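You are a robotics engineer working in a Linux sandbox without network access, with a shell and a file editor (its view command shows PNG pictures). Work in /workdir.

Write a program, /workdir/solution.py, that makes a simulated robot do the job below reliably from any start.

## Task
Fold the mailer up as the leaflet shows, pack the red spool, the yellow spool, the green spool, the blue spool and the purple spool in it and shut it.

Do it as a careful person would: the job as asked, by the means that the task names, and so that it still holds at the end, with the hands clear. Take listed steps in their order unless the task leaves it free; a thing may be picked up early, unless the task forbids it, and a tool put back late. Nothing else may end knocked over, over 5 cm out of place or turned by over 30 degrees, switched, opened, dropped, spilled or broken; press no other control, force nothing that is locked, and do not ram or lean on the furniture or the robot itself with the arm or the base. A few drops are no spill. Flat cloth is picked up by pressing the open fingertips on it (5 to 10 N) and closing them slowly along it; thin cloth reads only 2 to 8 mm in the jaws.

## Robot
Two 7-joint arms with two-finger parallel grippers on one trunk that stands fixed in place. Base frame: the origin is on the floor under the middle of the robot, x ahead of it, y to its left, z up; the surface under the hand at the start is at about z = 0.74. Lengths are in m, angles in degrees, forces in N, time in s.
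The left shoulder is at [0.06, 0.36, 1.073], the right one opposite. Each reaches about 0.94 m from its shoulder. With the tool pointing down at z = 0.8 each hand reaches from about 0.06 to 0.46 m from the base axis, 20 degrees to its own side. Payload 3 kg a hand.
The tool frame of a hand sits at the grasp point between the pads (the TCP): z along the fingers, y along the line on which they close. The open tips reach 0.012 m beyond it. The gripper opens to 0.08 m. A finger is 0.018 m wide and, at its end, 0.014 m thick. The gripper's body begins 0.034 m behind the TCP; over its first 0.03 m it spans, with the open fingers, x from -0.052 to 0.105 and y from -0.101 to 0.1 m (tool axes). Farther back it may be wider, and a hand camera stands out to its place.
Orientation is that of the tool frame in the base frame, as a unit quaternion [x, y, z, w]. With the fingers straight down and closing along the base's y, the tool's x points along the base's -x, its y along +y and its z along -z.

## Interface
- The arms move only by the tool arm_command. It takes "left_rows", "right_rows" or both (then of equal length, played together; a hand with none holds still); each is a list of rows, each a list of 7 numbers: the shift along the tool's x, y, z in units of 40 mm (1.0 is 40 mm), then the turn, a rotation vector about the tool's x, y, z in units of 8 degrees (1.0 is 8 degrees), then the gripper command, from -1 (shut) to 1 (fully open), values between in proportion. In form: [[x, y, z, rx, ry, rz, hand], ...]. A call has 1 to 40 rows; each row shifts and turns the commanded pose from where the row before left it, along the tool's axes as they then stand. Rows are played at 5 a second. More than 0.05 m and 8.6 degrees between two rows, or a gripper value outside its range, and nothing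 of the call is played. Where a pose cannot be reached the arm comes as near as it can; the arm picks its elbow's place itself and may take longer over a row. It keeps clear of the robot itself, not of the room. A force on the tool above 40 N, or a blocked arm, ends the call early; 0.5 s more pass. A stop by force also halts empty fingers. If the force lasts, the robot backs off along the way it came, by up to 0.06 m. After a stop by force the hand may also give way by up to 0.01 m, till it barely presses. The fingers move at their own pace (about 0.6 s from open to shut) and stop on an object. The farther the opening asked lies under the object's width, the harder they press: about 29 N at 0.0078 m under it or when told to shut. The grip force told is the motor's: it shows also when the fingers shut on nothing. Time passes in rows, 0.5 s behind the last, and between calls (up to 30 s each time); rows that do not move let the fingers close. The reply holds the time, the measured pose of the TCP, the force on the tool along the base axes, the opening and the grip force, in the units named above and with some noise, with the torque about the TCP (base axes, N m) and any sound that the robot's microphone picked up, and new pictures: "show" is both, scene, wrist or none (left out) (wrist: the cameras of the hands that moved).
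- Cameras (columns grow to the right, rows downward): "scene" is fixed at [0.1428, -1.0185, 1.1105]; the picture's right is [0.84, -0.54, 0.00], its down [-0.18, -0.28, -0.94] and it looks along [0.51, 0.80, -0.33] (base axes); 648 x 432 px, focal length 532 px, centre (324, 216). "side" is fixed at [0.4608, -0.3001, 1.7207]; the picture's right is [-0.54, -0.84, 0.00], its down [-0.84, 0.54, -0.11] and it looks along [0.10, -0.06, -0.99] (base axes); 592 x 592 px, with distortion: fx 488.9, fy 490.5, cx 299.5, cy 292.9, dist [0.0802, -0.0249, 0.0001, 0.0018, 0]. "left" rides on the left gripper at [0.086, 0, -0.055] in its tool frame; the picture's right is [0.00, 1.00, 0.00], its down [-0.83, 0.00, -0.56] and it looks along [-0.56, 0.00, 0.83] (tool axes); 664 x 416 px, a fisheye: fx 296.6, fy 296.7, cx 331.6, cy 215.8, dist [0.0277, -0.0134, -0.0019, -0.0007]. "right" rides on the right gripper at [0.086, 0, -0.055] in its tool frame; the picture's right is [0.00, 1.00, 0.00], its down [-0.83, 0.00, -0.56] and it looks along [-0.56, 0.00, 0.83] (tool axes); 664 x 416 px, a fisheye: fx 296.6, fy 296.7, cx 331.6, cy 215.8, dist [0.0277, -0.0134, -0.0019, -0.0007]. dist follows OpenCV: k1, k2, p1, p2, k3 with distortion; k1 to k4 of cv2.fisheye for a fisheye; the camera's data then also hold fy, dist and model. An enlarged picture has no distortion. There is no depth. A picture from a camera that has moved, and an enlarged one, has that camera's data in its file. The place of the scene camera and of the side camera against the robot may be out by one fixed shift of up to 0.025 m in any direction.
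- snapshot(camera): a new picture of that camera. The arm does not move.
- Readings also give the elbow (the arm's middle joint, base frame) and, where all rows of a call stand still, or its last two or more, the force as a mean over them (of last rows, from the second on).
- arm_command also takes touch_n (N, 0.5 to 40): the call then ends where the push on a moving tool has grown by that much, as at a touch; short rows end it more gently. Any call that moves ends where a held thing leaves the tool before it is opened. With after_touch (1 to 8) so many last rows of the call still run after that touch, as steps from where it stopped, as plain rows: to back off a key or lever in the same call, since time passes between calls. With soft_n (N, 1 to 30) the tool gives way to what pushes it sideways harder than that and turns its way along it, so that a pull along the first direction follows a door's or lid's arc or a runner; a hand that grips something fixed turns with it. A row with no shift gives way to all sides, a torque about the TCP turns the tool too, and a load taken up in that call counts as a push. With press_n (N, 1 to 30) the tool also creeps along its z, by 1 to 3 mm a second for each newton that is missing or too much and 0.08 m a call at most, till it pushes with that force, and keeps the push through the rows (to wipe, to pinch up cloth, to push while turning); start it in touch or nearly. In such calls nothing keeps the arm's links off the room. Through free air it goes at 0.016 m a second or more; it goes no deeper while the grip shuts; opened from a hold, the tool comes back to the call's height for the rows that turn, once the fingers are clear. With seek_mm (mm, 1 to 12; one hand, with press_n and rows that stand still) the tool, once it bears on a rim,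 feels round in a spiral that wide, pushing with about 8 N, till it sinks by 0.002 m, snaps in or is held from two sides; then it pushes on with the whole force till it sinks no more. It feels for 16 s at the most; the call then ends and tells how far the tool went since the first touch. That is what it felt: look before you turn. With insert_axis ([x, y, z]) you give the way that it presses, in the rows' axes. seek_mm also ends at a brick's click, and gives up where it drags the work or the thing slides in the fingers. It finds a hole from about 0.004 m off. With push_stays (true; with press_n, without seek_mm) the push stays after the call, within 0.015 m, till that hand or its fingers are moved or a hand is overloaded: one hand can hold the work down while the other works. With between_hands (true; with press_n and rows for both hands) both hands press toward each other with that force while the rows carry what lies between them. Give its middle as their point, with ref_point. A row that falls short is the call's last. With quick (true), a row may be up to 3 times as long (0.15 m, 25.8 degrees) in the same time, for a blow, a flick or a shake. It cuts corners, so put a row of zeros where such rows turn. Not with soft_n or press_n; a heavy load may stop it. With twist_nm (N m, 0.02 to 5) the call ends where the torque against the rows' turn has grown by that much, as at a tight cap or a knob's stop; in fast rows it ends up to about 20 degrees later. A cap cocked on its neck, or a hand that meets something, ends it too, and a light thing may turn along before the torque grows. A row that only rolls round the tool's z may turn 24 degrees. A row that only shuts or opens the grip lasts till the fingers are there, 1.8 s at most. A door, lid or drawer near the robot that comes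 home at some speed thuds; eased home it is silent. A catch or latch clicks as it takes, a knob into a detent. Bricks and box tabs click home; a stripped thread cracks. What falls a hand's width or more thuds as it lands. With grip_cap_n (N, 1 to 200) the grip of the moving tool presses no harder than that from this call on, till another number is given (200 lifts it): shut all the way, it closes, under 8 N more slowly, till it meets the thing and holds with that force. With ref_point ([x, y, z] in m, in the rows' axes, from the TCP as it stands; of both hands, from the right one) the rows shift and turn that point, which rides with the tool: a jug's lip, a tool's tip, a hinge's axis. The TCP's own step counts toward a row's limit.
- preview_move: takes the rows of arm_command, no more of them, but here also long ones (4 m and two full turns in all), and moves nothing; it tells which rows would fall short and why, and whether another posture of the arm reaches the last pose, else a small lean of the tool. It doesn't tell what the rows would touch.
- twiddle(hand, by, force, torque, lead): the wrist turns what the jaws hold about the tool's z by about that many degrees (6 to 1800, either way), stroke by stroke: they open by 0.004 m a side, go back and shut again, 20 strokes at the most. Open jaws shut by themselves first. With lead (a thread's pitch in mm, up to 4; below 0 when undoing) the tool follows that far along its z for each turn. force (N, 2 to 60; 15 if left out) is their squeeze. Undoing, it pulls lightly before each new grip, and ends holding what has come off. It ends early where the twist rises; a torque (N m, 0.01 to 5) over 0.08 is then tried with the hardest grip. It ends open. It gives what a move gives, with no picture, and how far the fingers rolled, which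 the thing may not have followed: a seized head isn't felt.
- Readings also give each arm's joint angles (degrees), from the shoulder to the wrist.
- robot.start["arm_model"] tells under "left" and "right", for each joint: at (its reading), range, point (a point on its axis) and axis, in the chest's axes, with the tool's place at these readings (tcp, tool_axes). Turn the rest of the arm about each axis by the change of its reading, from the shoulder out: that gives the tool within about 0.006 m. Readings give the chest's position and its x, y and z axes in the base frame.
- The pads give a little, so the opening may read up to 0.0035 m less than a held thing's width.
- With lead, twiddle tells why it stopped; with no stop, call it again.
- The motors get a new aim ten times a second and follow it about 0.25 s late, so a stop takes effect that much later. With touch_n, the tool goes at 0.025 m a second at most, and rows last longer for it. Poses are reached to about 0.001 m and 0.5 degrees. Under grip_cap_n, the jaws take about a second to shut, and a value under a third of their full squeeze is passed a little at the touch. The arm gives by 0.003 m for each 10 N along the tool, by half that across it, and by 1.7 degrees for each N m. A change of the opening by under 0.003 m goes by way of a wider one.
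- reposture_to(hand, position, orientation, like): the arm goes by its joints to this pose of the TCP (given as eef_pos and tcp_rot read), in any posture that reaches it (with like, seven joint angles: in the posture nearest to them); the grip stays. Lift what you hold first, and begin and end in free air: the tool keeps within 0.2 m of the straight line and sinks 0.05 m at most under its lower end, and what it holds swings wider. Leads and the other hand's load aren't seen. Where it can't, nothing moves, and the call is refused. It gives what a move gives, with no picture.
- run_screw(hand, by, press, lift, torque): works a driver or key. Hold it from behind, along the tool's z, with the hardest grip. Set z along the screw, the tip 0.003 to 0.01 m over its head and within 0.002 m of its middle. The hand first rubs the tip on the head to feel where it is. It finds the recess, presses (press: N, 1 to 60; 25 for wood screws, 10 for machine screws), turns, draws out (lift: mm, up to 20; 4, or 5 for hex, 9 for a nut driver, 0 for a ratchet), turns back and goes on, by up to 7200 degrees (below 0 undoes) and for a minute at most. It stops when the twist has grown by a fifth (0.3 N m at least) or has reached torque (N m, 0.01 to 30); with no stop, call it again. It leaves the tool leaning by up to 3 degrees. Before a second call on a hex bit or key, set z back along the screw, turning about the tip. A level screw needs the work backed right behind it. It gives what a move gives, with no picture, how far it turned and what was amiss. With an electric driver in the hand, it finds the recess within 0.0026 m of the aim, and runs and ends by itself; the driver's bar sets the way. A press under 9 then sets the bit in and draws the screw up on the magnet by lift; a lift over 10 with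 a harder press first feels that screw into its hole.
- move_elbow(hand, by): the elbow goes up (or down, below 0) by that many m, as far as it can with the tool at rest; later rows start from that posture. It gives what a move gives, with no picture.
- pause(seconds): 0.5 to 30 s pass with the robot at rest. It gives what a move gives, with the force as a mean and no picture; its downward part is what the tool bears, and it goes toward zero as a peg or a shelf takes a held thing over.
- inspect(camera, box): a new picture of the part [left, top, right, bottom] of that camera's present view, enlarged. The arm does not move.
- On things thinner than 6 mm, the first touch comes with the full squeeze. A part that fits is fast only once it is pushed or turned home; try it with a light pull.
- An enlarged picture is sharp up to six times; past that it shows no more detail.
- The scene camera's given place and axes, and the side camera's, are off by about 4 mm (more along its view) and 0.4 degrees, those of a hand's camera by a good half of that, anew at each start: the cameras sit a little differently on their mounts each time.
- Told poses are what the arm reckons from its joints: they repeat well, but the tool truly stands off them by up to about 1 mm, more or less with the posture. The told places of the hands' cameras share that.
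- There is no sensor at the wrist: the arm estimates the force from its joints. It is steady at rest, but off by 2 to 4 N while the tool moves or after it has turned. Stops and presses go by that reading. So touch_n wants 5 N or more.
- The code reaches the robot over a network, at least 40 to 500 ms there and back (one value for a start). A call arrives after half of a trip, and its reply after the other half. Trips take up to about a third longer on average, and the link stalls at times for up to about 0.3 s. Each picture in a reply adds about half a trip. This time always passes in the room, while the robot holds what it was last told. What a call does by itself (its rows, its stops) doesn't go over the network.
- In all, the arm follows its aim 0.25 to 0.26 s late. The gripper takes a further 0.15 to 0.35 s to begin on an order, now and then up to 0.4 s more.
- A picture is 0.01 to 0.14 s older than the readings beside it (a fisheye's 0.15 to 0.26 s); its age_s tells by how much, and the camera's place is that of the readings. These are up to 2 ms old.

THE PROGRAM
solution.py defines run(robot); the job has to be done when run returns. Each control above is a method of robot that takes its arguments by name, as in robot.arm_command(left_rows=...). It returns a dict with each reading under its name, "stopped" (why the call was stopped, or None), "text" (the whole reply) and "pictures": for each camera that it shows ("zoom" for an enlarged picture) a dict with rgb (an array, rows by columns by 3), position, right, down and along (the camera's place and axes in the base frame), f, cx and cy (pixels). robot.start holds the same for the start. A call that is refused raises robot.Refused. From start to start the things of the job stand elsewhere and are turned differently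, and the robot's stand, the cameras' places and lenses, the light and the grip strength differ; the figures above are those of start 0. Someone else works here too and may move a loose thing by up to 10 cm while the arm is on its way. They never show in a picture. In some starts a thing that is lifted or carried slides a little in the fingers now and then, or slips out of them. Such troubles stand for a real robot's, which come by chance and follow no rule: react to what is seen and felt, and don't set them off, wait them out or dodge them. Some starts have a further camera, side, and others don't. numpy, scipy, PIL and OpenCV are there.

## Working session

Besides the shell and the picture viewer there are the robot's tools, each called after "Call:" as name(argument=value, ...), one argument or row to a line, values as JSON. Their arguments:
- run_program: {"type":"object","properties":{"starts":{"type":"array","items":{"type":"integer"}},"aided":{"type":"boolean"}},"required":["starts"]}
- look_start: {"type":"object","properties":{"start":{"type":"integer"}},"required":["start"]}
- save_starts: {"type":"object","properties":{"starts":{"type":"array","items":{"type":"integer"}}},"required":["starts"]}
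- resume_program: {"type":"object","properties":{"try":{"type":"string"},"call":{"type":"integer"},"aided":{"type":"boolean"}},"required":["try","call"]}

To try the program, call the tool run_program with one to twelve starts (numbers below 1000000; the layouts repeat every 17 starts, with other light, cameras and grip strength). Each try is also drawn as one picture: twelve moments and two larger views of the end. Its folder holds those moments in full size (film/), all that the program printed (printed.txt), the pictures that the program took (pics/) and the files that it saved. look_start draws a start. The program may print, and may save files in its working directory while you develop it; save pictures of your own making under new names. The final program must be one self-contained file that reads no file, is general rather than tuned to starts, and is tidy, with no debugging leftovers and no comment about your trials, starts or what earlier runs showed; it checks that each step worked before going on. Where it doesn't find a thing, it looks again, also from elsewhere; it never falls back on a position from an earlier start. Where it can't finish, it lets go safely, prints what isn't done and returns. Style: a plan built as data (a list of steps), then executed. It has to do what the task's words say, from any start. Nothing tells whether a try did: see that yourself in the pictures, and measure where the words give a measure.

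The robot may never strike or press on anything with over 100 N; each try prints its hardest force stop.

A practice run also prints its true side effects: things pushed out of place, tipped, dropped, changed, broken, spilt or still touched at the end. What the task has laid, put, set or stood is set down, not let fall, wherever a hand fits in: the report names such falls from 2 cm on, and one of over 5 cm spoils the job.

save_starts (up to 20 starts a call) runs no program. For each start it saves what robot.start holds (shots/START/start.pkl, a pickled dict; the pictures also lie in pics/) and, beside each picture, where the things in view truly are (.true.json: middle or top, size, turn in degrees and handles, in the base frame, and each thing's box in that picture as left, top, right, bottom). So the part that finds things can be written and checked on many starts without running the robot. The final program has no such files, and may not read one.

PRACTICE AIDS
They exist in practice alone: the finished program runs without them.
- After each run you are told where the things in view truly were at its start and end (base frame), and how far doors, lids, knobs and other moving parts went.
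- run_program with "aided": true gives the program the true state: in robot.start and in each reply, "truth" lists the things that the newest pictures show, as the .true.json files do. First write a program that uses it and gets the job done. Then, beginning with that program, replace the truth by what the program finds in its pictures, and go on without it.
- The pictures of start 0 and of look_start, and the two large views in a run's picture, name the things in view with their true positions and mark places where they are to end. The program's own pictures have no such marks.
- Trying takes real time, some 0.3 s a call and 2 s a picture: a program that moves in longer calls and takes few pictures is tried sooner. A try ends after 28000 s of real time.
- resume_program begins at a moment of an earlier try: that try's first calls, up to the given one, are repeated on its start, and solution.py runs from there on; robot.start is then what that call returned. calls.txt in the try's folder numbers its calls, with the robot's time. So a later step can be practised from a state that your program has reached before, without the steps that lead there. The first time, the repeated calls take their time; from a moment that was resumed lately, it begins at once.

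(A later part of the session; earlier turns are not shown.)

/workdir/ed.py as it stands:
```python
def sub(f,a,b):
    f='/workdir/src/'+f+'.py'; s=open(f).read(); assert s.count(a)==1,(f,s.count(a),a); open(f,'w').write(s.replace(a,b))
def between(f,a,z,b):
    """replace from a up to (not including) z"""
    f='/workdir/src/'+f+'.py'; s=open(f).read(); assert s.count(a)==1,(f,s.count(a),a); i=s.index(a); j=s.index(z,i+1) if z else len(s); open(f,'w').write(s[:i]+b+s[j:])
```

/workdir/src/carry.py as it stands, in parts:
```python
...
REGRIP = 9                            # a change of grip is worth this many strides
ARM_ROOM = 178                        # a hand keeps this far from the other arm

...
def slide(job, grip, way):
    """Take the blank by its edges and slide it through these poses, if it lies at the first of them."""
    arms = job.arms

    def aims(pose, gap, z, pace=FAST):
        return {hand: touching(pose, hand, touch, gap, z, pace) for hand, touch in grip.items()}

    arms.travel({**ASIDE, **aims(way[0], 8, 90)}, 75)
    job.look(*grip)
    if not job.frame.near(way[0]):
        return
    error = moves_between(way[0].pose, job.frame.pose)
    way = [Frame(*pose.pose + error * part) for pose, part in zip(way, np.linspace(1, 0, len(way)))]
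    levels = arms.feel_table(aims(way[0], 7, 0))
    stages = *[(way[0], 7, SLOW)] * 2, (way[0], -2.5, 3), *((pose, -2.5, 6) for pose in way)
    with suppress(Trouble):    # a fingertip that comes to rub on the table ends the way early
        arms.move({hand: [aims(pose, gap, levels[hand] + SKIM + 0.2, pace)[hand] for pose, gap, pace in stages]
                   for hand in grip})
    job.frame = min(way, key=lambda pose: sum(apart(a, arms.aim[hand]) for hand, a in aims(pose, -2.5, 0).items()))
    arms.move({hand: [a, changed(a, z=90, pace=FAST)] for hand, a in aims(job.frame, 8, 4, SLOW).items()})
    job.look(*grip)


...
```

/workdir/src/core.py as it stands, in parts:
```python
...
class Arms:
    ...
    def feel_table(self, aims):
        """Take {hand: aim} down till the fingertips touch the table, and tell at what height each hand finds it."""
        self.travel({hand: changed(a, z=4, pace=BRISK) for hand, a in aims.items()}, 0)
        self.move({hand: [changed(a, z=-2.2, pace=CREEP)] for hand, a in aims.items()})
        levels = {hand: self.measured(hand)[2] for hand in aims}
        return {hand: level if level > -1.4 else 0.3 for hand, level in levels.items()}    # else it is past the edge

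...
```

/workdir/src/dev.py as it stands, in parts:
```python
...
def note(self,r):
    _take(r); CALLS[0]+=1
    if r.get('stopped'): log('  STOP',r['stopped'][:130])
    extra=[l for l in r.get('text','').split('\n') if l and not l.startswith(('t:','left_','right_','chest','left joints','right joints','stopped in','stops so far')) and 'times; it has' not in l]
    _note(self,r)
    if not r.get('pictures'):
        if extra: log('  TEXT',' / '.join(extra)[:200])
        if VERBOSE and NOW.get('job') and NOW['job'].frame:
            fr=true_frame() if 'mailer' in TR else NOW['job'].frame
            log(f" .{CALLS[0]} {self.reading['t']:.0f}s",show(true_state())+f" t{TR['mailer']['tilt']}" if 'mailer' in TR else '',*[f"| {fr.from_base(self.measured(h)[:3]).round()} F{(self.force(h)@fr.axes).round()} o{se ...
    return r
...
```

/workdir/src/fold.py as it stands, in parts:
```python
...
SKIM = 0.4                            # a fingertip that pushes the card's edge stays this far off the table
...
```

Call:
run_program(
  starts=[306,313,344,350,356,341,346,352],
  aided=true,
)

```text
start 306: the program ran to its end; ended at 597 s after 302 calls; force stops 6, the hardest at 50 N; side effects: none; picture: runs/080_start306/film.png
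truly, at the start (base frame, m): mailer middle [0.587, -0.308, 0.742], turned 90.0 degrees; red spool middle [0.438, -0.545, 0.751], turned -1.0 degrees; mailer inside top [0.585, -0.308, 0.743], turned 90.0 degrees; yellow spool middle [0.402, -0.618, 0.751], turned 131.0 degrees; green spool middle [0.74, -0.508, 0.751], turned 144.0 degrees; blue spool middle [0.769, -0.17, 0.751], turned -123.0 degrees; purple spool middle [0.532, -0.1, 0.751], turned 152.0 degrees; mailer left lid wing middle [0.411, -0.413, 0.741], turned to 0.0 degrees (shut 90.0, open 0.0); mailer lid flap middle [0.334, -0.31, 0.741], turned to -0.0 degrees (shut 90.0, open 0.0); mailer lid middle [0.414, -0.309, 0.741], turned to 0.0 degrees (shut 90.0, open 0.0); mailer right side middle [0.586, -0.194, 0.742], turned to -0.0 degrees (shut 90.0, open 0.0); mailer right back ear middle [0.498, -0.195, 0.742], turned to 0.0 degrees (shut 90.0, open 0.0); mailer left back ear middle [0.499, -0.423, 0.742], turned to 0.0 degrees (shut 90.0, open 0.0); mailer back wall middle [0.498, -0.309, 0.742], turned to -0.0 degrees (shut 90.0, open 0.0); mailer right front ear middle [0.678, -0.194, 0.742], turned to -0.0 degrees (shut 90.0, open 0.0); folded blue t-shirt middle [0.786, 0.066, 0.77], turned -89.0 degrees
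truly, at the end (base frame, m): mailer middle [0.48, -0.18, 0.741], turned -91.0 degrees; red spool middle [0.474, -0.129, 0.754], turned -3.0 degrees; mailer inside top [0.482, -0.18, 0.743], turned -91.0 degrees; yellow spool middle [0.473, -0.18, 0.754], turned 130.0 degrees; green spool middle [0.472, -0.229, 0.754], turned 127.0 degrees; blue spool middle [0.517, -0.213, 0.754], turned 146.0 degrees; purple spool middle [0.518, -0.149, 0.754], turned -164.0 degrees; folded blue t-shirt middle [0.786, 0.066, 0.77], turned -89.0 degrees; folded yellow t-shirt middle [0.791, 0.072, 0.75], turned -91.0 degrees; mailer right side middle [0.478, -0.272, 0.764], turned to 89.1 degrees (shut 90.0, open 0.0); mailer left side middle [0.482, -0.088, 0.764], turned to 89.1 degrees (shut 90.0, open 0.0); mailer right lid wing middle [0.482, -0.263, 0.77], turned to 102.6 degrees (shut 90.0, open 0.0); mailer left lid wing middle [0.486, -0.097, 0.77], turned to 102.6 degrees (shut 90.0, open 0.0); dobby lag middle [0.285, -0.82, 0.747], turned -180.0 degrees; mailer right back ear middle [0.542, -0.248, 0.764], turned to 89.3 degrees (shut 90.0, open 0.0); mailer left back ear middle [0.545, -0.115, 0.764], turned to 89.3 degrees (shut 90.0, open 0.0)
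truly, parts that move: mailer left lid wing turns from 90 (shut) to 0 (open) degrees: 0 at the start, -0.2 to 172 on the way, 102.6 at the end; mailer lid flap turns from 90 (shut) to 0 (open) degrees: -0 at the start, -0.2 to 108.8 on the way, 86.9 at the end; mailer lid turns from 90 (shut) to 0 (open) degrees: 0 at the start, -1.2 to 92.5 on the way, 92.5 at the end; mailer right side turns from 90 (shut) to 0 (open) degrees: -0 at the start, -0.1 to 138.6 on the way, 89.1 at the end; mailer right back ear turns from 90 (shut) to 0 (open) degrees: 0 at the start, -8.7 to 157.7 on the way, 89.3 at the end; mailer left back ear turns from 90 (shut) to 0 (open) degrees: 0 at the start, -7.6 to 160.6 on the way, 89.3 at the end; mailer back wall turns from 90 (shut) to 0 (open) degrees: -0 at the start, -0.3 to 90.6 on the way, 87.2 at the end; mailer right front ear turns from 90 (shut) to 0 (open) degrees: -0 at the start, -8.7 to 116 on the way, 89.6 at the end

start 313: the program ran to its end; ended at 538 s after 277 calls; force stops 0; side effects: none; picture: runs/080_start313/film.png
truly, at the start (base frame, m): mailer middle [0.529, -0.43, 0.741], turned -81.0 degrees; red spool middle [0.423, -0.673, 0.751], turned -166.0 degrees; mailer inside top [0.531, -0.429, 0.743], turned -81.0 degrees; yellow spool middle [0.356, -0.597, 0.751], turned 73.0 degrees; green spool middle [0.678, -0.599, 0.751], turned 137.0 degrees; blue spool middle [0.481, -0.254, 0.751], turned 103.0 degrees; purple spool middle [0.61, -0.153, 0.751], turned -26.0 degrees; mailer front wall middle [0.441, -0.444, 0.741], turned to -0.0 degrees (shut 90.0, open 0.0); mailer right front ear middle [0.456, -0.557, 0.741], turned to -0.0 degrees (shut 90.0, open 0.0); mailer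 wall top middle [0.415, -0.448, 0.741], turned to -0.0 degrees (shut 90.0, open 0.0); mailer right side middle [0.547, -0.543, 0.741], turned to 0.0 degrees (shut 90.0, open 0.0); mailer inner wall middle [0.39, -0.451, 0.741], turned to 0.0 degrees (shut 90.0, open 0.0); mailer right back ear middle [0.634, -0.529, 0.741], turned to 0.0 degrees (shut 90.0, open 0.0); mailer back wall middle [0.617, -0.416, 0.741], turned to -0.0 degrees (shut 90.0, open 0.0); mailer left front ear middle [0.421, -0.331, 0.741], turned to -0.0 degrees (shut 90.0, open 0.0); mailer left side middle [0.511, -0.317, 0.741], turned to 0.0 degrees (shut 90.0, open 0.0)
truly, at the end (base frame, m): mailer middle [0.478, -0.205, 0.741], turned -93.0 degrees; red spool middle [0.472, -0.154, 0.754], turned -169.0 degrees; mailer inside top [0.479, -0.205, 0.743], turned -93.0 degrees; green spool middle [0.468, -0.253, 0.754], turned 134.0 degrees; blue spool middle [0.515, -0.236, 0.754], turned -171.0 degrees; purple spool middle [0.516, -0.175, 0.754], turned 18.0 degrees; mailer right side middle [0.474, -0.296, 0.764], turned to 89.5 degrees (shut 90.0, open 0.0); mailer right lid wing middle [0.479, -0.288, 0.768], turned to 102.7 degrees (shut 90.0, open 0.0); mailer right back ear middle [0.538, -0.274, 0.764], turned to 89.4 degrees (shut 90.0, open 0.0); folded blue t-shirt middle [0.736, 0.016, 0.77], turned -89.0 degrees; folded yellow t-shirt middle [0.741, 0.022, 0.75], turned -91.0 degrees; mailer left side middle [0.482, -0.113, 0.764], turned to 89.5 degrees (shut 90.0, open 0.0); mailer left lid wing middle [0.486, -0.122, 0.768], turned to 102.6 degrees (shut 90.0, open 0.0); leaflet middle [0.911, -0.332, 0.873], turned -89.0 degrees
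truly, parts that move: mailer front wall turns from 90 (shut) to 0 (open) degrees: -0 at the start, -0 to 90.9 on the way, 89.3 at the end; mailer right front ear turns from 90 (shut) to 0 (open) degrees: -0 at the start, -10.5 to 133.7 on the way, 89.6 at the end; mailer wall top turns from 90 (shut) to 0 (open) degrees: -0 at the start, -0 to 89.9 on the way, 88.7 at the end; mailer right side turns from 90 (shut) to 0 (open) degrees: 0 at the start, -0.2 to 139.4 on the way, 89.5 at the end; mailer inner wall turns from 90 (shut) to 0 (open) degrees: 0 at the start, -0.3 to 108 on the way, 90.4 at the end; mailer right back ear turns from 90 (shut) to 0 (open) degrees: 0 at the start, -10.4 to 160.1 on the way, 89.4 at the end; mailer back wall turns from 90 (shut) to 0 (open) degrees: -0 at the start, -0.3 to 90.6 on the way, 87.4 at the end; mailer left front ear turns from 90 (shut) to 0 (open) degrees: -0 at the start, -7.3 to 132.4 on the way, 89.6 at the end

start 344: the program ran to its end; ended at 582 s after 273 calls; force stops 0; side effects: none; picture: runs/080_start344/film.png
truly, at the start (base frame, m): mailer middle [0.587, -0.38, 0.741], turned -87.0 degrees; red spool middle [0.352, -0.516, 0.751], turned -60.0 degrees; mailer inside top [0.589, -0.38, 0.743], turned -87.0 degrees; yellow spool middle [0.621, -0.616, 0.751], turned -124.0 degrees; green spool middle [0.451, -0.551, 0.751], turned 124.0 degrees; blue spool middle [0.522, -0.064, 0.751], turned 173.0 degrees; purple spool middle [0.444, -0.237, 0.751], turned -148.0 degrees; mailer left front ear middle [0.489, -0.271, 0.741], turned to -0.0 degrees (shut 90.0, open 0.0); mailer left side middle [0.58, -0.266, 0.741], turned to 0.0 degrees (shut 90.0, open 0.0);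 mailer right front ear middle [0.502, -0.499, 0.741], turned to -0.0 degrees (shut 90.0, open 0.0); mailer inner wall middle [0.447, -0.388, 0.741], turned to 0.0 degrees (shut 90.0, open 0.0); mailer wall top middle [0.472, -0.387, 0.741], turned to -0.0 degrees (shut 90.0, open 0.0); mailer left back ear middle [0.669, -0.261, 0.741], turned to 0.0 degrees (shut 90.0, open 0.0); folded blue t-shirt middle [0.736, 0.066, 0.77], turned -89.0 degrees; mailer front wall middle [0.498, -0.385, 0.741], turned to -0.0 degrees (shut 90.0, open 0.0); folded yellow t-shirt middle [0.741, 0.072, 0.75], turned -91.0 degrees
truly, at the end (base frame, m): mailer middle [0.469, -0.181, 0.741], turned -92.0 degrees; red spool middle [0.462, -0.129, 0.754], turned -62.0 degrees; mailer inside top [0.471, -0.181, 0.743], turned -92.0 degrees; yellow spool middle [0.462, -0.179, 0.754], turned -126.0 degrees; green spool middle [0.459, -0.23, 0.754], turned 122.0 degrees; blue spool middle [0.507, -0.212, 0.754], turned -100.0 degrees; purple spool middle [0.508, -0.15, 0.754], turned -58.0 degrees; folded blue t-shirt middle [0.736, 0.066, 0.77], turned -89.0 degrees; folded yellow t-shirt middle [0.741, 0.072, 0.75], turned -91.0 degrees; mailer left side middle [0.473, -0.089, 0.764], turned to 89.2 degrees (shut 90.0, open 0.0); mailer right side middle [0.465, -0.273, 0.764], turned to 89.2 degrees (shut 90.0, open 0.0); mailer right lid wing middle [0.47, -0.264, 0.769], turned to 102.6 degrees (shut 90.0, open 0.0); mailer left lid wing middle [0.477, -0.098, 0.769], turned to 102.6 degrees (shut 90.0, open 0.0); mailer right back ear middle [0.53, -0.25, 0.764], turned to 89.3 degrees (shut 90.0, open 0.0); mailer left back ear middle [0.535, -0.117, 0.764], turned to 89.3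 degrees (shut 90.0, open 0.0)
truly, parts that move: mailer left front ear turns from 90 (shut) to 0 (open) degrees: -0 at the start, -8.4 to 136.1 on the way, 89.6 at the end; mailer left side turns from 90 (shut) to 0 (open) degrees: 0 at the start, -0.2 to 138.5 on the way, 89.2 at the end; mailer right front ear turns from 90 (shut) to 0 (open) degrees: -0 at the start, -7 to 131.7 on the way, 89.6 at the end; mailer inner wall turns from 90 (shut) to 0 (open) degrees: 0 at the start, -0.3 to 108 on the way, 90.2 at the end; mailer wall top turns from 90 (shut) to 0 (open) degrees: -0 at the start, -0 to 90.2 on the way, 88.9 at the end; mailer left back ear turns from 90 (shut) to 0 (open) degrees: 0 at the start, -8.4 to 161.4 on the way, 89.3 at the end; mailer front wall turns from 90 (shut) to 0 (open) degrees: -0 at the start, -0 to 90.8 on the way, 89.3 at the end; mailer right side turns from 90 (shut) to 0 (open) degrees: 0 at the start, -0.2 to 137.8 on the way, 89.2 at the end

start 350: the program ran to its end; ended at 614 s after 292 calls; force stops 0; side effects: none; picture: runs/080_start350/film.png
truly, at the start (base frame, m): mailer middle [0.647, -0.359, 0.741], turned -117.0 degrees; red spool middle [0.789, -0.521, 0.754], turned -167.0 degrees; mailer inside top [0.648, -0.36, 0.743], turned -117.0 degrees; yellow spool middle [0.515, -0.538, 0.751], turned 1.0 degrees; green spool middle [0.712, -0.536, 0.753], turned -20.0 degrees; blue spool middle [0.776, -0.133, 0.751], turned -125.0 degrees; purple spool middle [0.632, -0.046, 0.751], turned 144.0 degrees; mailer right front ear middle [0.513, -0.419, 0.741], turned to -0.0 degrees (shut 90.0, open 0.0); mailer right side middle [0.595, -0.461, 0.741], turned to 0.0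 degrees (shut 90.0, open 0.0); mailer inner wall middle [0.522, -0.295, 0.741], turned to -0.0 degrees (shut 90.0, open 0.0); mailer wall top middle [0.544, -0.307, 0.741], turned to -0.0 degrees (shut 90.0, open 0.0); mailer front wall middle [0.567, -0.318, 0.741], turned to -0.0 degrees (shut 90.0, open 0.0); mailer left front ear middle [0.617, -0.216, 0.741], turned to -0.0 degrees (shut 90.0, open 0.0); mailer right back ear middle [0.674, -0.501, 0.741], turned to 0.0 degrees (shut 90.0, open 0.0); mailer left side middle [0.699, -0.257, 0.741], turned to 0.0 degrees (shut 90.0, open 0.0); mailer back wall middle [0.726, -0.4, 0.741], turned to -0.0 degrees (shut 90.0, open 0.0)
truly, at the end (base frame, m): mailer middle [0.479, -0.183, 0.741], turned -96.0 degrees; red spool middle [0.476, -0.131, 0.754], turned 157.0 degrees; mailer inside top [0.481, -0.183, 0.743], turned -96.0 degrees; yellow spool middle [0.473, -0.182, 0.754], turned -5.0 degrees; green spool middle [0.466, -0.23, 0.754], turned -24.0 degrees; blue spool middle [0.514, -0.217, 0.754], turned -129.0 degrees; purple spool middle [0.521, -0.156, 0.754], turned -130.0 degrees; dobby lag middle [0.335, -0.77, 0.747], turned -180.0 degrees; dobby lag middle [0.335, -0.83, 0.747], turned -180.0 degrees; mailer right side middle [0.47, -0.274, 0.764], turned to 89.4 degrees (shut 90.0, open 0.0); mailer right back ear middle [0.536, -0.255, 0.764], turned to 89.4 degrees (shut 90.0, open 0.0); mailer right lid wing middle [0.476, -0.266, 0.769], turned to 102.7 degrees (shut 90.0, open 0.0); folded blue t-shirt middle [0.836, 0.116, 0.77], turned -89.0 degrees; mailer left side middle [0.488, -0.092, 0.764], turned to 89.4 degrees (shut 90.0, open 0.0); mailer left lid wing middle [0.492, -0.101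, 0.769], turned to 102.7 degrees (shut 90.0, open 0.0); dobby lag middle [0.335, -0.89, 0.747], turned -180.0 degrees
truly, parts that move: mailer right front ear turns from 90 (shut) to 0 (open) degrees: -0 at the start, -8.8 to 132 on the way, 89.6 at the end; mailer right side turns from 90 (shut) to 0 (open) degrees: 0 at the start, -0.1 to 138.7 on the way, 89.4 at the end; mailer inner wall turns from 90 (shut) to 0 (open) degrees: -0 at the start, -0.1 to 108.5 on the way, 90.7 at the end; mailer wall top turns from 90 (shut) to 0 (open) degrees: -0 at the start, -0.1 to 89.7 on the way, 88.4 at the end; mailer front wall turns from 90 (shut) to 0 (open) degrees: -0 at the start, -0.1 to 90.8 on the way, 89.3 at the end; mailer left front ear turns from 90 (shut) to 0 (open) degrees: -0 at the start, -10.5 to 115.1 on the way, 89.6 at the end; mailer right back ear turns from 90 (shut) to 0 (open) degrees: 0 at the start, -8.8 to 161 on the way, 89.4 at the end; mailer left side turns from 90 (shut) to 0 (open) degrees: 0 at the start, -0.2 to 139.5 on the way, 89.4 at the end

start 356: the program ran to its end; ended at 656 s after 333 calls; force stops 10, the hardest at 40 N; side effects: none; picture: runs/080_start356/film.png
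truly, at the start (base frame, m): mailer middle [0.546, -0.307, 0.742], turned 69.0 degrees; red spool middle [0.652, -0.541, 0.751], turned 47.0 degrees; mailer inside top [0.545, -0.306, 0.743], turned 69.0 degrees; yellow spool middle [0.749, -0.528, 0.751], turned 97.0 degrees; green spool middle [0.534, -0.51, 0.751], turned 39.0 degrees; blue spool middle [0.59, -0.087, 0.751], turned -104.0 degrees; purple spool middle [0.785, -0.151, 0.751], turned -111.0 degrees; mailer right back ear middle [0.504, -0.169, 0.742], turned to 0.0 degrees (shut 90.0, open 0.0); mailer left back ear middle [0.423, -0.382, 0.742], turned to 0.0 degrees (shut 90.0, open 0.0); mailer left side middle [0.505, -0.413, 0.742], turned to -0.0 degrees (shut 90.0, open 0.0); mailer right lid wing middle [0.419, -0.147, 0.741], turned to 0.0 degrees (shut 90.0, open 0.0); mailer right side middle [0.587, -0.2, 0.742], turned to -0.0 degrees (shut 90.0, open 0.0); mailer left lid wing middle [0.345, -0.341, 0.741], turned to 0.0 degrees (shut 90.0, open 0.0); mailer left front ear middle [0.591, -0.446, 0.742], turned to -0.0 degrees (shut 90.0, open 0.0); folded blue t-shirt middle [0.786, 0.066, 0.77], turned -89.0 degrees; dobby lag middle [0.285, -0.82, 0.747], turned -180.0 degrees
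truly, at the end (base frame, m): mailer middle [0.476, -0.181, 0.741], turned -92.0 degrees; red spool middle [0.468, -0.13, 0.754], turned 47.0 degrees; mailer inside top [0.478, -0.181, 0.743], turned -92.0 degrees; yellow spool middle [0.467, -0.18, 0.754], turned 95.0 degrees; green spool middle [0.468, -0.227, 0.754], turned 32.0 degrees; blue spool middle [0.513, -0.213, 0.754], turned -59.0 degrees; purple spool middle [0.513, -0.15, 0.754], turned -22.0 degrees; folded blue t-shirt middle [0.786, 0.066, 0.77], turned -89.0 degrees; folded yellow t-shirt middle [0.791, 0.072, 0.75], turned -91.0 degrees; mailer right side middle [0.474, -0.272, 0.764], turned to 89.5 degrees (shut 90.0, open 0.0); mailer left side middle [0.479, -0.089, 0.764], turned to 89.5 degrees (shut 90.0, open 0.0); mailer right lid wing middle [0.479, -0.264, 0.768], turned to 102.6 degrees (shut 90.0, open 0.0); dobby lag middle [0.285, -0.82, 0.747], turned -180.0 degrees; mailer right back ear middle [0.538, -0.249, 0.764], turned to 89.4 degrees (shut 90.0, open 0.0); mailer left lid wing middle [0.484, -0.098, 0.768], turned to 102.6 degrees (shut 90.0, open 0.0); mailer left back ear middle [0.542, -0.116, 0.764], turned to 89.4 degrees (shut 90.0, open 0.0)
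truly, parts that move: mailer right back ear turns from 90 (shut) to 0 (open) degrees: 0 at the start, -9.6 to 160.1 on the way, 89.4 at the end; mailer left back ear turns from 90 (shut) to 0 (open) degrees: 0 at the start, -10.5 to 159.9 on the way, 89.4 at the end; mailer left side turns from 90 (shut) to 0 (open) degrees: -0 at the start, -0.1 to 139.5 on the way, 89.5 at the end; mailer right lid wing turns from 90 (shut) to 0 (open) degrees: 0 at the start, -2.4 to 172 on the way, 102.6 at the end; mailer right side turns from 90 (shut) to 0 (open) degrees: -0 at the start, -0.2 to 139 on the way, 89.5 at the end; mailer left lid wing turns from 90 (shut) to 0 (open) degrees: 0 at the start, -0.6 to 172 on the way, 102.6 at the end; mailer left front ear turns from 90 (shut) to 0 (open) degrees: -0 at the start, -10.5 to 130.7 on the way, 89.6 at the end; mailer lid turns from 90 (shut) to 0 (open) degrees: 0 at the start, -1.3 to 94.4 on the way, 94.4 at the end

start 341: the program ran to its end; ended at 619 s after 274 calls; force stops 1, the hardest at 43 N; side effects: none; picture: runs/080_start341/film.png
truly, at the start (base frame, m): mailer middle [0.451, -0.36, 0.741], turned -119.0 degrees; red spool middle [0.606, -0.561, 0.753], turned 113.0 degrees; mailer inside top [0.453, -0.361, 0.743], turned -119.0 degrees; yellow spool middle [0.468, -0.573, 0.751], turned 100.0 degrees; green spool middle [0.375, -0.566, 0.751], turned -72.0 degrees; blue spool middle [0.711, -0.266, 0.751], turned 133.0 degrees; purple spool middle [0.515, -0.151, 0.751], turned 114.0 degrees; folded blue t-shirt middle [0.686, 0.066, 0.77], turned -89.0 degrees; mailer right back ear middle [0.472, -0.503, 0.741], turned to 0.0 degrees (shut 90.0, open 0.0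); mailer right side middle [0.395, -0.46, 0.741], turned to 0.0 degrees (shut 90.0, open 0.0); mailer back wall middle [0.529, -0.404, 0.741], turned to -0.0 degrees (shut 90.0, open 0.0); folded yellow t-shirt middle [0.691, 0.072, 0.75], turned -91.0 degrees; mailer right lid wing middle [0.553, -0.537, 0.741], turned to 0.0 degrees (shut 90.0, open 0.0); mailer right front ear middle [0.315, -0.415, 0.741], turned to -0.0 degrees (shut 90.0, open 0.0); mailer lid middle [0.602, -0.446, 0.741], turned to -0.0 degrees (shut 90.0, open 0.0); mailer front wall middle [0.373, -0.317, 0.741], turned to -0.0 degrees (shut 90.0, open 0.0)
truly, at the end (base frame, m): mailer middle [0.465, -0.18, 0.741], turned -91.0 degrees; red spool middle [0.457, -0.133, 0.754], turned 111.0 degrees; mailer inside top [0.466, -0.18, 0.743], turned -91.0 degrees; yellow spool middle [0.457, -0.179, 0.754], turned 98.0 degrees; green spool middle [0.456, -0.229, 0.754], turned -73.0 degrees; blue spool middle [0.502, -0.213, 0.754], turned 72.0 degrees; purple spool middle [0.503, -0.148, 0.754], turned -126.0 degrees; folded blue t-shirt middle [0.686, 0.066, 0.77], turned -89.0 degrees; folded yellow t-shirt middle [0.691, 0.072, 0.75], turned -91.0 degrees; leaflet middle [0.881, -0.368, 0.873], turned -92.0 degrees; mailer right side middle [0.463, -0.272, 0.764], turned to 89.6 degrees (shut 90.0, open 0.0); mailer left side middle [0.467, -0.089, 0.764], turned to 89.6 degrees (shut 90.0, open 0.0); mailer right lid wing middle [0.468, -0.264, 0.767], turned to 102.7 degrees (shut 90.0, open 0.0); mailer left lid wing middle [0.472, -0.097, 0.767], turned to 102.7 degrees (shut 90.0, open 0.0); mailer right back ear middle [0.527, -0.248, 0.764], turned to 89.4 degrees (shut 90.0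, open 0.0); mailer left back ear middle [0.53, -0.115, 0.764], turned to 89.4 degrees (shut 90.0, open 0.0)
truly, parts that move: mailer right back ear turns from 90 (shut) to 0 (open) degrees: 0 at the start, -9.7 to 159.6 on the way, 89.4 at the end; mailer right side turns from 90 (shut) to 0 (open) degrees: 0 at the start, -0.2 to 139.1 on the way, 89.6 at the end; mailer back wall turns from 90 (shut) to 0 (open) degrees: -0 at the start, -0.3 to 90.6 on the way, 87.4 at the end; mailer right lid wing turns from 90 (shut) to 0 (open) degrees: 0 at the start, -3.5 to 172 on the way, 102.7 at the end; mailer right front ear turns from 90 (shut) to 0 (open) degrees: -0 at the start, -9.7 to 135.7 on the way, 89.6 at the end; mailer lid turns from 90 (shut) to 0 (open) degrees: -0 at the start, -1.5 to 95 on the way, 95 at the end; mailer front wall turns from 90 (shut) to 0 (open) degrees: -0 at the start, -0 to 90.6 on the way, 89.3 at the end; mailer left front ear turns from 90 (shut) to 0 (open) degrees: -0 at the start, -8 to 134.7 on the way, 89.6 at the end

start 346: the program ran to its end; ended at 655 s after 281 calls; force stops 0; side effects: none; picture: runs/080_start346/film.png
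truly, at the start (base frame, m): mailer middle [0.49, -0.44, 0.741], turned -89.0 degrees; red spool middle [0.494, -0.636, 0.751], turned 79.0 degrees; mailer inside top [0.491, -0.44, 0.743], turned -89.0 degrees; yellow spool middle [0.64, -0.627, 0.751], turned 148.0 degrees; green spool middle [0.374, -0.618, 0.751], turned 136.0 degrees; blue spool middle [0.555, -0.247, 0.751], turned 123.0 degrees; purple spool middle [0.635, -0.197, 0.751], turned 139.0 degrees; mailer right front ear middle [0.4, -0.555, 0.741], turned to -0.0 degrees (shut 90.0, open 0.0); mailer right side middle [0.492, -0.554, 0.741], turned to 0.0 degrees (shut 90.0, open 0.0); mailer wall top middle [0.375, -0.442, 0.741], turned to -0.0 degrees (shut 90.0, open 0.0); mailer front wall middle [0.401, -0.441, 0.741], turned to -0.0 degrees (shut 90.0, open 0.0); mailer inner wall middle [0.349, -0.442, 0.741], turned to 0.0 degrees (shut 90.0, open 0.0); mailer right back ear middle [0.581, -0.552, 0.741], turned to 0.0 degrees (shut 90.0, open 0.0); mailer left front ear middle [0.396, -0.327, 0.741], turned to -0.0 degrees (shut 90.0, open 0.0); mailer back wall middle [0.579, -0.438, 0.741], turned to -0.0 degrees (shut 90.0, open 0.0); mailer left side middle [0.488, -0.325, 0.741], turned to 0.0 degrees (shut 90.0, open 0.0)
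truly, at the end (base frame, m): mailer middle [0.489, -0.203, 0.741], turned -94.0 degrees; red spool middle [0.484, -0.151, 0.754], turned 105.0 degrees; mailer inside top [0.49, -0.203, 0.743], turned -94.0 degrees; yellow spool middle [0.48, -0.203, 0.754], turned 145.0 degrees; green spool middle [0.477, -0.254, 0.754], turned 133.0 degrees; blue spool middle [0.524, -0.236, 0.754], turned -165.0 degrees; purple spool middle [0.529, -0.174, 0.754], turned -179.0 degrees; mailer right side middle [0.483, -0.295, 0.764], turned to 89.5 degrees (shut 90.0, open 0.0); mailer right lid wing middle [0.488, -0.287, 0.768], turned to 102.6 degrees (shut 90.0, open 0.0); mailer right back ear middle [0.548, -0.273, 0.764], turned to 89.4 degrees (shut 90.0, open 0.0); folded blue t-shirt middle [0.736, 0.016, 0.77], turned -89.0 degrees; folded yellow t-shirt middle [0.741, 0.022, 0.75], turned -91.0 degrees; mailer left side middle [0.494, -0.112, 0.764], turned to 89.5 degrees (shut 90.0, open 0.0); mailer right front ear middle [0.421, -0.262, 0.764], turned to 89.6 degrees (shut 90.0, open 0.0); mailer left lid wing middle [0.499, -0.12, 0.768], turned to 102.6 degrees (shut 90.0, open 0.0)
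truly, parts that move: mailer right front ear turns from 90 (shut) to 0 (open) degrees: -0 at the start, -8.4 to 132.9 on the way, 89.6 at the end; mailer right side turns from 90 (shut) to 0 (open) degrees: 0 at the start, -0.2 to 138.5 on the way, 89.5 at the end; mailer wall top turns from 90 (shut) to 0 (open) degrees: -0 at the start, -0 to 96.7 on the way, 88.7 at the end; mailer front wall turns from 90 (shut) to 0 (open) degrees: -0 at the start, -0 to 90.8 on the way, 89.3 at the end; mailer inner wall turns from 90 (shut) to 0 (open) degrees: 0 at the start, -0.3 to 108.5 on the way, 90.4 at the end; mailer right back ear turns from 90 (shut) to 0 (open) degrees: 0 at the start, -8.4 to 159.5 on the way, 89.4 at the end; mailer left front ear turns from 90 (shut) to 0 (open) degrees: -0 at the start, -10.2 to 132.7 on the way, 89.6 at the end; mailer back wall turns from 90 (shut) to 0 (open) degrees: -0 at the start, -0.2 to 90.6 on the way, 87.4 at the end

start 352: the program ran to its end; ended at 532 s after 271 calls; force stops 1, the hardest at 40 N; side effects: none; picture: runs/080_start352/film.png
truly, at the start (base frame, m): mailer middle [0.453, -0.404, 0.742], turned -88.0 degrees; red spool middle [0.384, -0.607, 0.751], turned -5.0 degrees; mailer inside top [0.454, -0.404, 0.743], turned -88.0 degrees; yellow spool middle [0.451, -0.63, 0.751], turned -149.0 degrees; green spool middle [0.568, -0.577, 0.751], turned 61.0 degrees; blue spool middle [0.529, -0.22, 0.751], turned -34.0 degrees; purple spool middle [0.624, -0.222, 0.751], turned 75.0 degrees; mailer front wall middle [0.363, -0.407, 0.742], turned to -0.1 degrees (shut 90.0, open 0.0); folded blue t-shirt middle [0.686, 0.016, 0.77], turned -89.0 degrees; mailer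 wall top middle [0.338, -0.408, 0.742], turned to 0.0 degrees (shut 90.0, open 0.0); mailer inner wall middle [0.312, -0.409, 0.742], turned to 0.0 degrees (shut 90.0, open 0.0); mailer right front ear middle [0.365, -0.521, 0.742], turned to -0.0 degrees (shut 90.0, open 0.0); mailer right side middle [0.456, -0.518, 0.742], turned to -0.0 degrees (shut 90.0, open 0.0); folded yellow t-shirt middle [0.691, 0.022, 0.75], turned -91.0 degrees; mailer left front ear middle [0.357, -0.293, 0.742], turned to -0.0 degrees (shut 90.0, open 0.0); mailer left side middle [0.449, -0.29, 0.742], turned to -0.0 degrees (shut 90.0, open 0.0)
truly, at the end (base frame, m): mailer middle [0.474, -0.209, 0.741], turned -93.0 degrees; red spool middle [0.47, -0.157, 0.754], turned -37.0 degrees; mailer inside top [0.476, -0.209, 0.743], turned -93.0 degrees; yellow spool middle [0.465, -0.207, 0.754], turned -150.0 degrees; green spool middle [0.465, -0.258, 0.754], turned 58.0 degrees; blue spool middle [0.509, -0.242, 0.754], turned -7.0 degrees; purple spool middle [0.512, -0.18, 0.754], turned 163.0 degrees; folded blue t-shirt middle [0.686, 0.016, 0.77], turned -89.0 degrees; folded yellow t-shirt middle [0.691, 0.022, 0.75], turned -91.0 degrees; mailer right side middle [0.47, -0.3, 0.764], turned to 89.3 degrees (shut 90.0, open 0.0); mailer right lid wing middle [0.475, -0.292, 0.769], turned to 102.6 degrees (shut 90.0, open 0.0); mailer right back ear middle [0.534, -0.278, 0.764], turned to 89.4 degrees (shut 90.0, open 0.0); leaflet middle [0.891, -0.365, 0.873], turned -80.0 degrees; mailer right front ear middle [0.408, -0.269, 0.764], turned to 89.6 degrees (shut 90.0, open 0.0); mailer left side middle [0.478, -0.117, 0.764], turned to 89.3 degrees (shut 90.0, open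 0.0)
truly, parts that move: mailer front wall turns from 90 (shut) to 0 (open) degrees: -0.1 at the start, -0.1 to 91 on the way, 89.3 at the end; mailer wall top turns from 90 (shut) to 0 (open) degrees: 0 at the start, 0 to 89.2 on the way, 88 at the end; mailer inner wall turns from 90 (shut) to 0 (open) degrees: 0 at the start, 0 to 108.1 on the way, 91.1 at the end; mailer right front ear turns from 90 (shut) to 0 (open) degrees: -0 at the start, -9.3 to 132.2 on the way, 89.6 at the end; mailer right side turns from 90 (shut) to 0 (open) degrees: -0 at the start, -0.1 to 138.9 on the way, 89.3 at the end; mailer left front ear turns from 90 (shut) to 0 (open) degrees: -0 at the start, -10.4 to 132 on the way, 89.6 at the end; mailer left side turns from 90 (shut) to 0 (open) degrees: -0 at the start, -0.2 to 139.4 on the way, 89.3 at the end; mailer right back ear turns from 90 (shut) to 0 (open) degrees: 0 at the start, -9.3 to 161.4 on the way, 89.4 at the end
```

```bash
cd /workdir && cp -r src old/src_080; for s in 306 356 341 352; do echo == $s; ./lg 080_start$s | grep -B1 -A1 -E 'STOP|TROUBLE' | sed 's/stopped in //; s/the force on the tool passed its limit at//; s/(the readings.*//' | cut -c1-130; done
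```

```text
== 306
 .39 76s 536,-259,144 t0 | [-0 288 -2] F[-0 0 2] o75.6 g0 j-11 | [1 -180 -0] F[0 3 2] o76.4 g0 j4
 STOP row 13 (left hand):  50 N 
 .40 79s 535,-258,139 t0 | [-19 285 1] F[-2 3 0] o71.1 g0 j-12 | [-1 -173 2] F[-1 3 1] o76.4 g0 j5
 STOP row 6 (left hand):  45 N 
 .41 80s 535,-258,139 t0 | [-18 284 1] F[-4 8 5] o74.5 g0 j-12 | [1 -172 0] F[0 3 1] o76.4 g0 j5
 STOP row 7 (left hand):  49 N 
 .42 82s 534,-258,139 t0 | [-16 282 0] F[-4 1 2] o71.4 g0 j-12 | [2 -174 1] F[-0 2 -0] o76.4 g0 j5
--
 .50 90s 534,-258,139 t0 | [2 288 0] F[2 4 5] o76.4 g0 j-14 | [-1 -180 -0] F[1 3 4] o76.4 g0 j5
 STOP row 19 (left hand):  40 N 
 .51 95s 534,-258,126 t0 | [-0 280 1] F[-0 1 -0] o76.4 g0 j-17 | [0 -172 1] F[-1 1 -0] o76.4 g0 j8
 STOP row 5 (left hand):  40 N 
 .52 96s 533,-259,124 t0 | [1 281 0] F[-2 3 -1] o76.4 g0 j-18 | [2 -172 0] F[-0 0 1] o76.4 g0 j8
 .53 101s 508,-258,102 t0 | [-2 281 0] F[-4 7 2] o76.4 g0 j-23 | [2 -172 -0] F[1 -1 1] o76.4 g0 j14
 STOP row 17 (left hand):  40 N 
 .54 105s 507,-257,84 t0 | [-0 281 0] F[-3 2 3] o76.4 g0 j-26 | [2 -173 0] F[-2 2 0] o76.4 g0 j21
== 356
 .38 74s 546,-282,148 t0 | [2 291 -2] F[0 -1 2] o75.7 g0 j-8 | [-1 -178 1] F[1 2 9] o76.0 g0 j-13
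 STOP row 13 (left hand):  40 N 
 .39 77s 544,-281,143 t0 | [1 281 0] F[1 1 1] o75.7 g0 j-9 | [-2 -174 2] F[-0 0 3] o76.0 g0 j-12
 STOP row 23 (left hand):  40 N 
 .40 82s 518,-256,121 t0 | [2 280 0] F[1 1 0] o75.7 g0 j-17 | [-0 -173 1] F[-1 1 2] o76.0 g0 j-8
 STOP row 6 (left hand):  40 N 
 .41 84s 519,-257,118 t0 | [1 280 1] F[-0 1 -0] o75.7 g0 j-17 | [-1 -173 2] F[-2 3 2] o76.0 g0 j-8
--
 .49 93s 519,-257,118 t0 | [1 290 0] F[1 2 6] o75.5 g0 j-18 | [-0 -178 1] F[-2 2 9] o76.0 g0 j-9
 STOP row 16 (left hand):  40 N 
 .50 97s 517,-255,109 t0 | [-1 281 0] F[0 0 1] o75.7 g0 j-20 | [0 -173 2] F[-0 1 3] o76.0 g0 j-7
 STOP row 4 (left hand):  40 N 
 .51 98s 517,-257,108 t0 | [-2 281 0] F[2 -1 0] o75.7 g0 j-20 | [2 -173 1] F[-1 0 3] o76.0 g0 j-6
 STOP row 4 (left hand):  40 N 
 .52 99s 516,-255,107 t0 | [1 280 1] F[-0 1 1] o75.7 g1 j-21 | [0 -174 1] F[-2 0 3] o76.0 g0 j-6
--
 .60 108s 516,-256,107 t0 | [1 289 0] F[2 -1 4] o75.7 g0 j-22 | [-1 -178 0] F[-2 1 8] o76.0 g0 j-7
 STOP row 18 (left hand):  40 N 
 .61 112s 514,-254,96 t0 | [2 280 0] F[-0 1 2] o75.7 g0 j-23 | [1 -173 2] F[-2 2 2] o76.0 g0 j-5
--
 .71 130s 514,-253,59 t0 | [-142 184 0] F[-3 0 6] o16.5 g1 j-14 | [138 186 1] F[-3 -1 8] o15.5 g0 j-12
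 STOP row 12 (left hand):  40 N 
 .72 133s 513,-254,55 t0 | [-134 185 0] F[-1 0 1] o16.5 g0 j-14 | [132 187 1] F[-2 0 3] o15.8 g0 j-9
--
 .109 198s 475,-179,0 rs80 t0 | [-149 -1 4] F[-2 1 -1] o0.0 g20 j-29 | [48 0 5] F[3 -5 27] o0.0 g22 j-77
 STOP row 5 (left hand):  40 N 
 .110 200s 475,-179,0 rs80 t0 | [-148 -1 1] F[1 2 -1] o10.0 g2 j-30 | [48 0 5] F[-1 -1 4] o0.0 g22 j-77
--
 .249 505s 481,-179,0 bw44 rw104 t0 | [-255 0 200] F[1 1 0] o80.0 g0 j-1 | [49 -7 60] F[1 -1 2] o36.7 g28 j-8
 STOP row 6 (right hand):  40 N 
 .250 507s 481,-179,0 bw44 t0 | [-255 0 200] F[1 1 1] o80.0 g0 j-1 | [50 -7 11] F[-2 -2 3] o36.5 g28 j-13
 .251 508s 481,-179,0 bw44 t0 | [-255 -1 199] F[0 1 1] o80.0 g0 j-1 | [50 -7 11] F[-2 -2 3] o36.5 g28 j-13
TROUBLE Couldn't pack the green spool: row 6 (right hand):  40 N 
 .252 510s 481,-179,0 bw44 t0 | [-255 -0 279] F[1 1 -0] o80.0 g0 j2 | [50 -7 11] F[-2 -2 3] o36.5 g28 j-13
== 341
 .134 296s 480,-180,-1 fw84 iw10 t0 | [-3 -52 47] F[-1 -2 6] o37.9 g1 j-14 | [67 110 5] F[1 1 18] o0.0 g27 j-66
 STOP row 6 (left hand):  43 N 
 .135 298s 485,-181,-1 iw8 t0 | [-3 -53 46] F[-1 -1 4] o37.9 g0 j-14 | [67 106 5] F[2 1 2] o0.0 g27 j-66
== 352
 .50 88s 466,-210,-3 t0 | [-46 0 5] F[-5 -1 16] o0.0 g20 j-17 | [149 1 4] F[-2 -3 2] o0.0 g20 j35
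 STOP row 4 (right hand):  40 N 
 .51 90s 466,-210,-3 t0 | [-46 0 5] F[-1 2 1] o0.0 g21 j-17 | [151 1 1] F[1 -2 1] o0.9 g0 j36
```

```bash
cd /workdir && ./lg 080_start356 | sed -n '/## pack the green/,/## pack the blue/p' | cut -c1-140 | head -24;  cat > tmp/e.py <<'EOF'
from ed import *
sub('carry','levels[hand] + SKIM + 0.2','levels[hand] + GLIDE')
sub('carry','''ARM_ROOM = 178 ''','''GLIDE = 1.2                           # the fingertips stay this far off the table while they slide the blank
ARM_ROOM = 178 ''')
sub('core','level > -1.4 else 0.3','level > -1.4 else 0.6')
EOF
PYTHONPATH=. python3 tmp/e.py && echo 'PLAN=PLAN[:2]
def let_go(job): pass' > tmp/two.py && ./mk tmp/two.py
```

```text
## pack the green spool 240 492
 .241 494s 481,-179,0 bw44 lw104 rw104 t0 | [-255 -0 199] F[-1 2 -0] o80.0 g0 j-1 | [255 -1 199] F[-2 -2 2] o79.8 g0 j2
 look243 lr 0.79 err [-0.2 0.5 -0.2] 481,-179,-0 bw44 l7 f55 lbe93 lw104 rbe94 rw101
 box g[332 54] p[-281 70] b[-257 144] y[1 -9] r[-48 -9]
 .244 497s 481,-179,0 bw44 lw104 rw104 t0 | [-255 0 201] F[-1 2 -2] o80.0 g0 j-1 | [330 52 75] F[-1 -2 4] o63.8 g0 j-2
 spools r green[0.4 -2.1]
 .246 501s 481,-179,0 bw44 lw104 rw104 t0 | [-255 0 200] F[-2 0 2] o80.0 g0 j-1 | [333 54 7] F[-0 -1 4] o36.7 g28 j-5
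 .247 503s 481,-179,0 bw44 lw104 rw104 t0 | [-255 0 200] F[0 3 1] o80.0 g0 j-1 | [205 -9 38] F[-1 -3 2] o36.7 g28 j-7
 look248 l 0.89 err [-0.4 0.6 -0.2] 481,-178,-0 bw44 l8 f55 lw104 rbe93 rw100
 .249 505s 481,-179,0 bw44 rw104 t0 | [-255 0 200] F[1 1 0] o80.0 g0 j-1 | [49 -7 60] F[1 -1 2] o36.7 g28 j-8
 STOP stopped in row 6 (right hand): the force on the tool passed its limit at 40 N (the readings are from after the stop); the commande
 .250 507s 481,-179,0 bw44 t0 | [-255 0 200] F[1 1 1] o80.0 g0 j-1 | [50 -7 11] F[-2 -2 3] o36.5 g28 j-13
 .251 508s 481,-179,0 bw44 t0 | [-255 -1 199] F[0 1 1] o80.0 g0 j-1 | [50 -7 11] F[-2 -2 3] o36.5 g28 j-13
TROUBLE Couldn't pack the green spool: stopped in row 6 (right hand): the force on the tool passed its limit at 40 N (the readings are from 
 .252 510s 481,-179,0 bw44 t0 | [-255 -0 279] F[1 1 -0] o80.0 g0 j2 | [50 -7 11] F[-2 -2 3] o36.5 g28 j-13
 .253 513s 481,-179,0 bw44 f51 lw104 rw104 t0 | [-256 -0 279] F[-1 4 0] o80.0 g0 j2 | [334 54 61] F[-2 -1 2] o36.5 g28 j-5
 .254 515s 481,-179,0 bw44 lw104 rw104 t0 | [-256 -1 279] F[-0 2 1] o80.0 g0 j2 | [333 53 8] F[-2 -4 11] o36.5 g28 j-7
 .255 518s 481,-179,0 bw44 f51 lw104 rw104 t0 | [-255 -0 279] F[-1 2 -0] o80.0 g0 j2 | [333 53 75] F[-1 -2 1] o44.5 g0 j-5
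 .256 521s 481,-179,0 bw44 f51 lw104 rw104 t0 | [-255 -0 279] F[0 0 2] o80.0 g0 j2 | [334 53 155] F[-0 -2 1] o44.5 g0 j-2
 .257 523s 481,-179,0 bw44 l8 f51 lw104 t0 | [-255 -0 279] F[1 1 0] o80.0 g0 j2 | [441 108 215] F[-0 -2 2] o69.5 g0 j-0
 .258 525s 481,-179,0 bw44 lw104 rw104 t0 | [-459 19 215] F[1 -2 0] o70.0 g0 j2 | [441 108 215] F[-1 -2 1] o69.5 g0 j-0
 .259 529s 481,-179,0 bw44 l8 f51 lw104 t0 | [-118 -62 289] F[1 -1 1] o80.0 g0 j-2 | [301 -80 291] F[2 -2 2] o79.5 g0 j5
 .262 533s 481,-179,0 bw44 l8 f51 lw104 rw104 t0 | [-99 119 290] F[-2 1 1] o80.0 g0 j-19 | [380 139 291] F[-1 -2 2] o79.5 g0 j-0
 look264 lrlr 0.82 err [-0.2 0.3 -0.2] 481,-179,-0 bw45 l6 f56 ls95 lbe93 lw106 rw107
```

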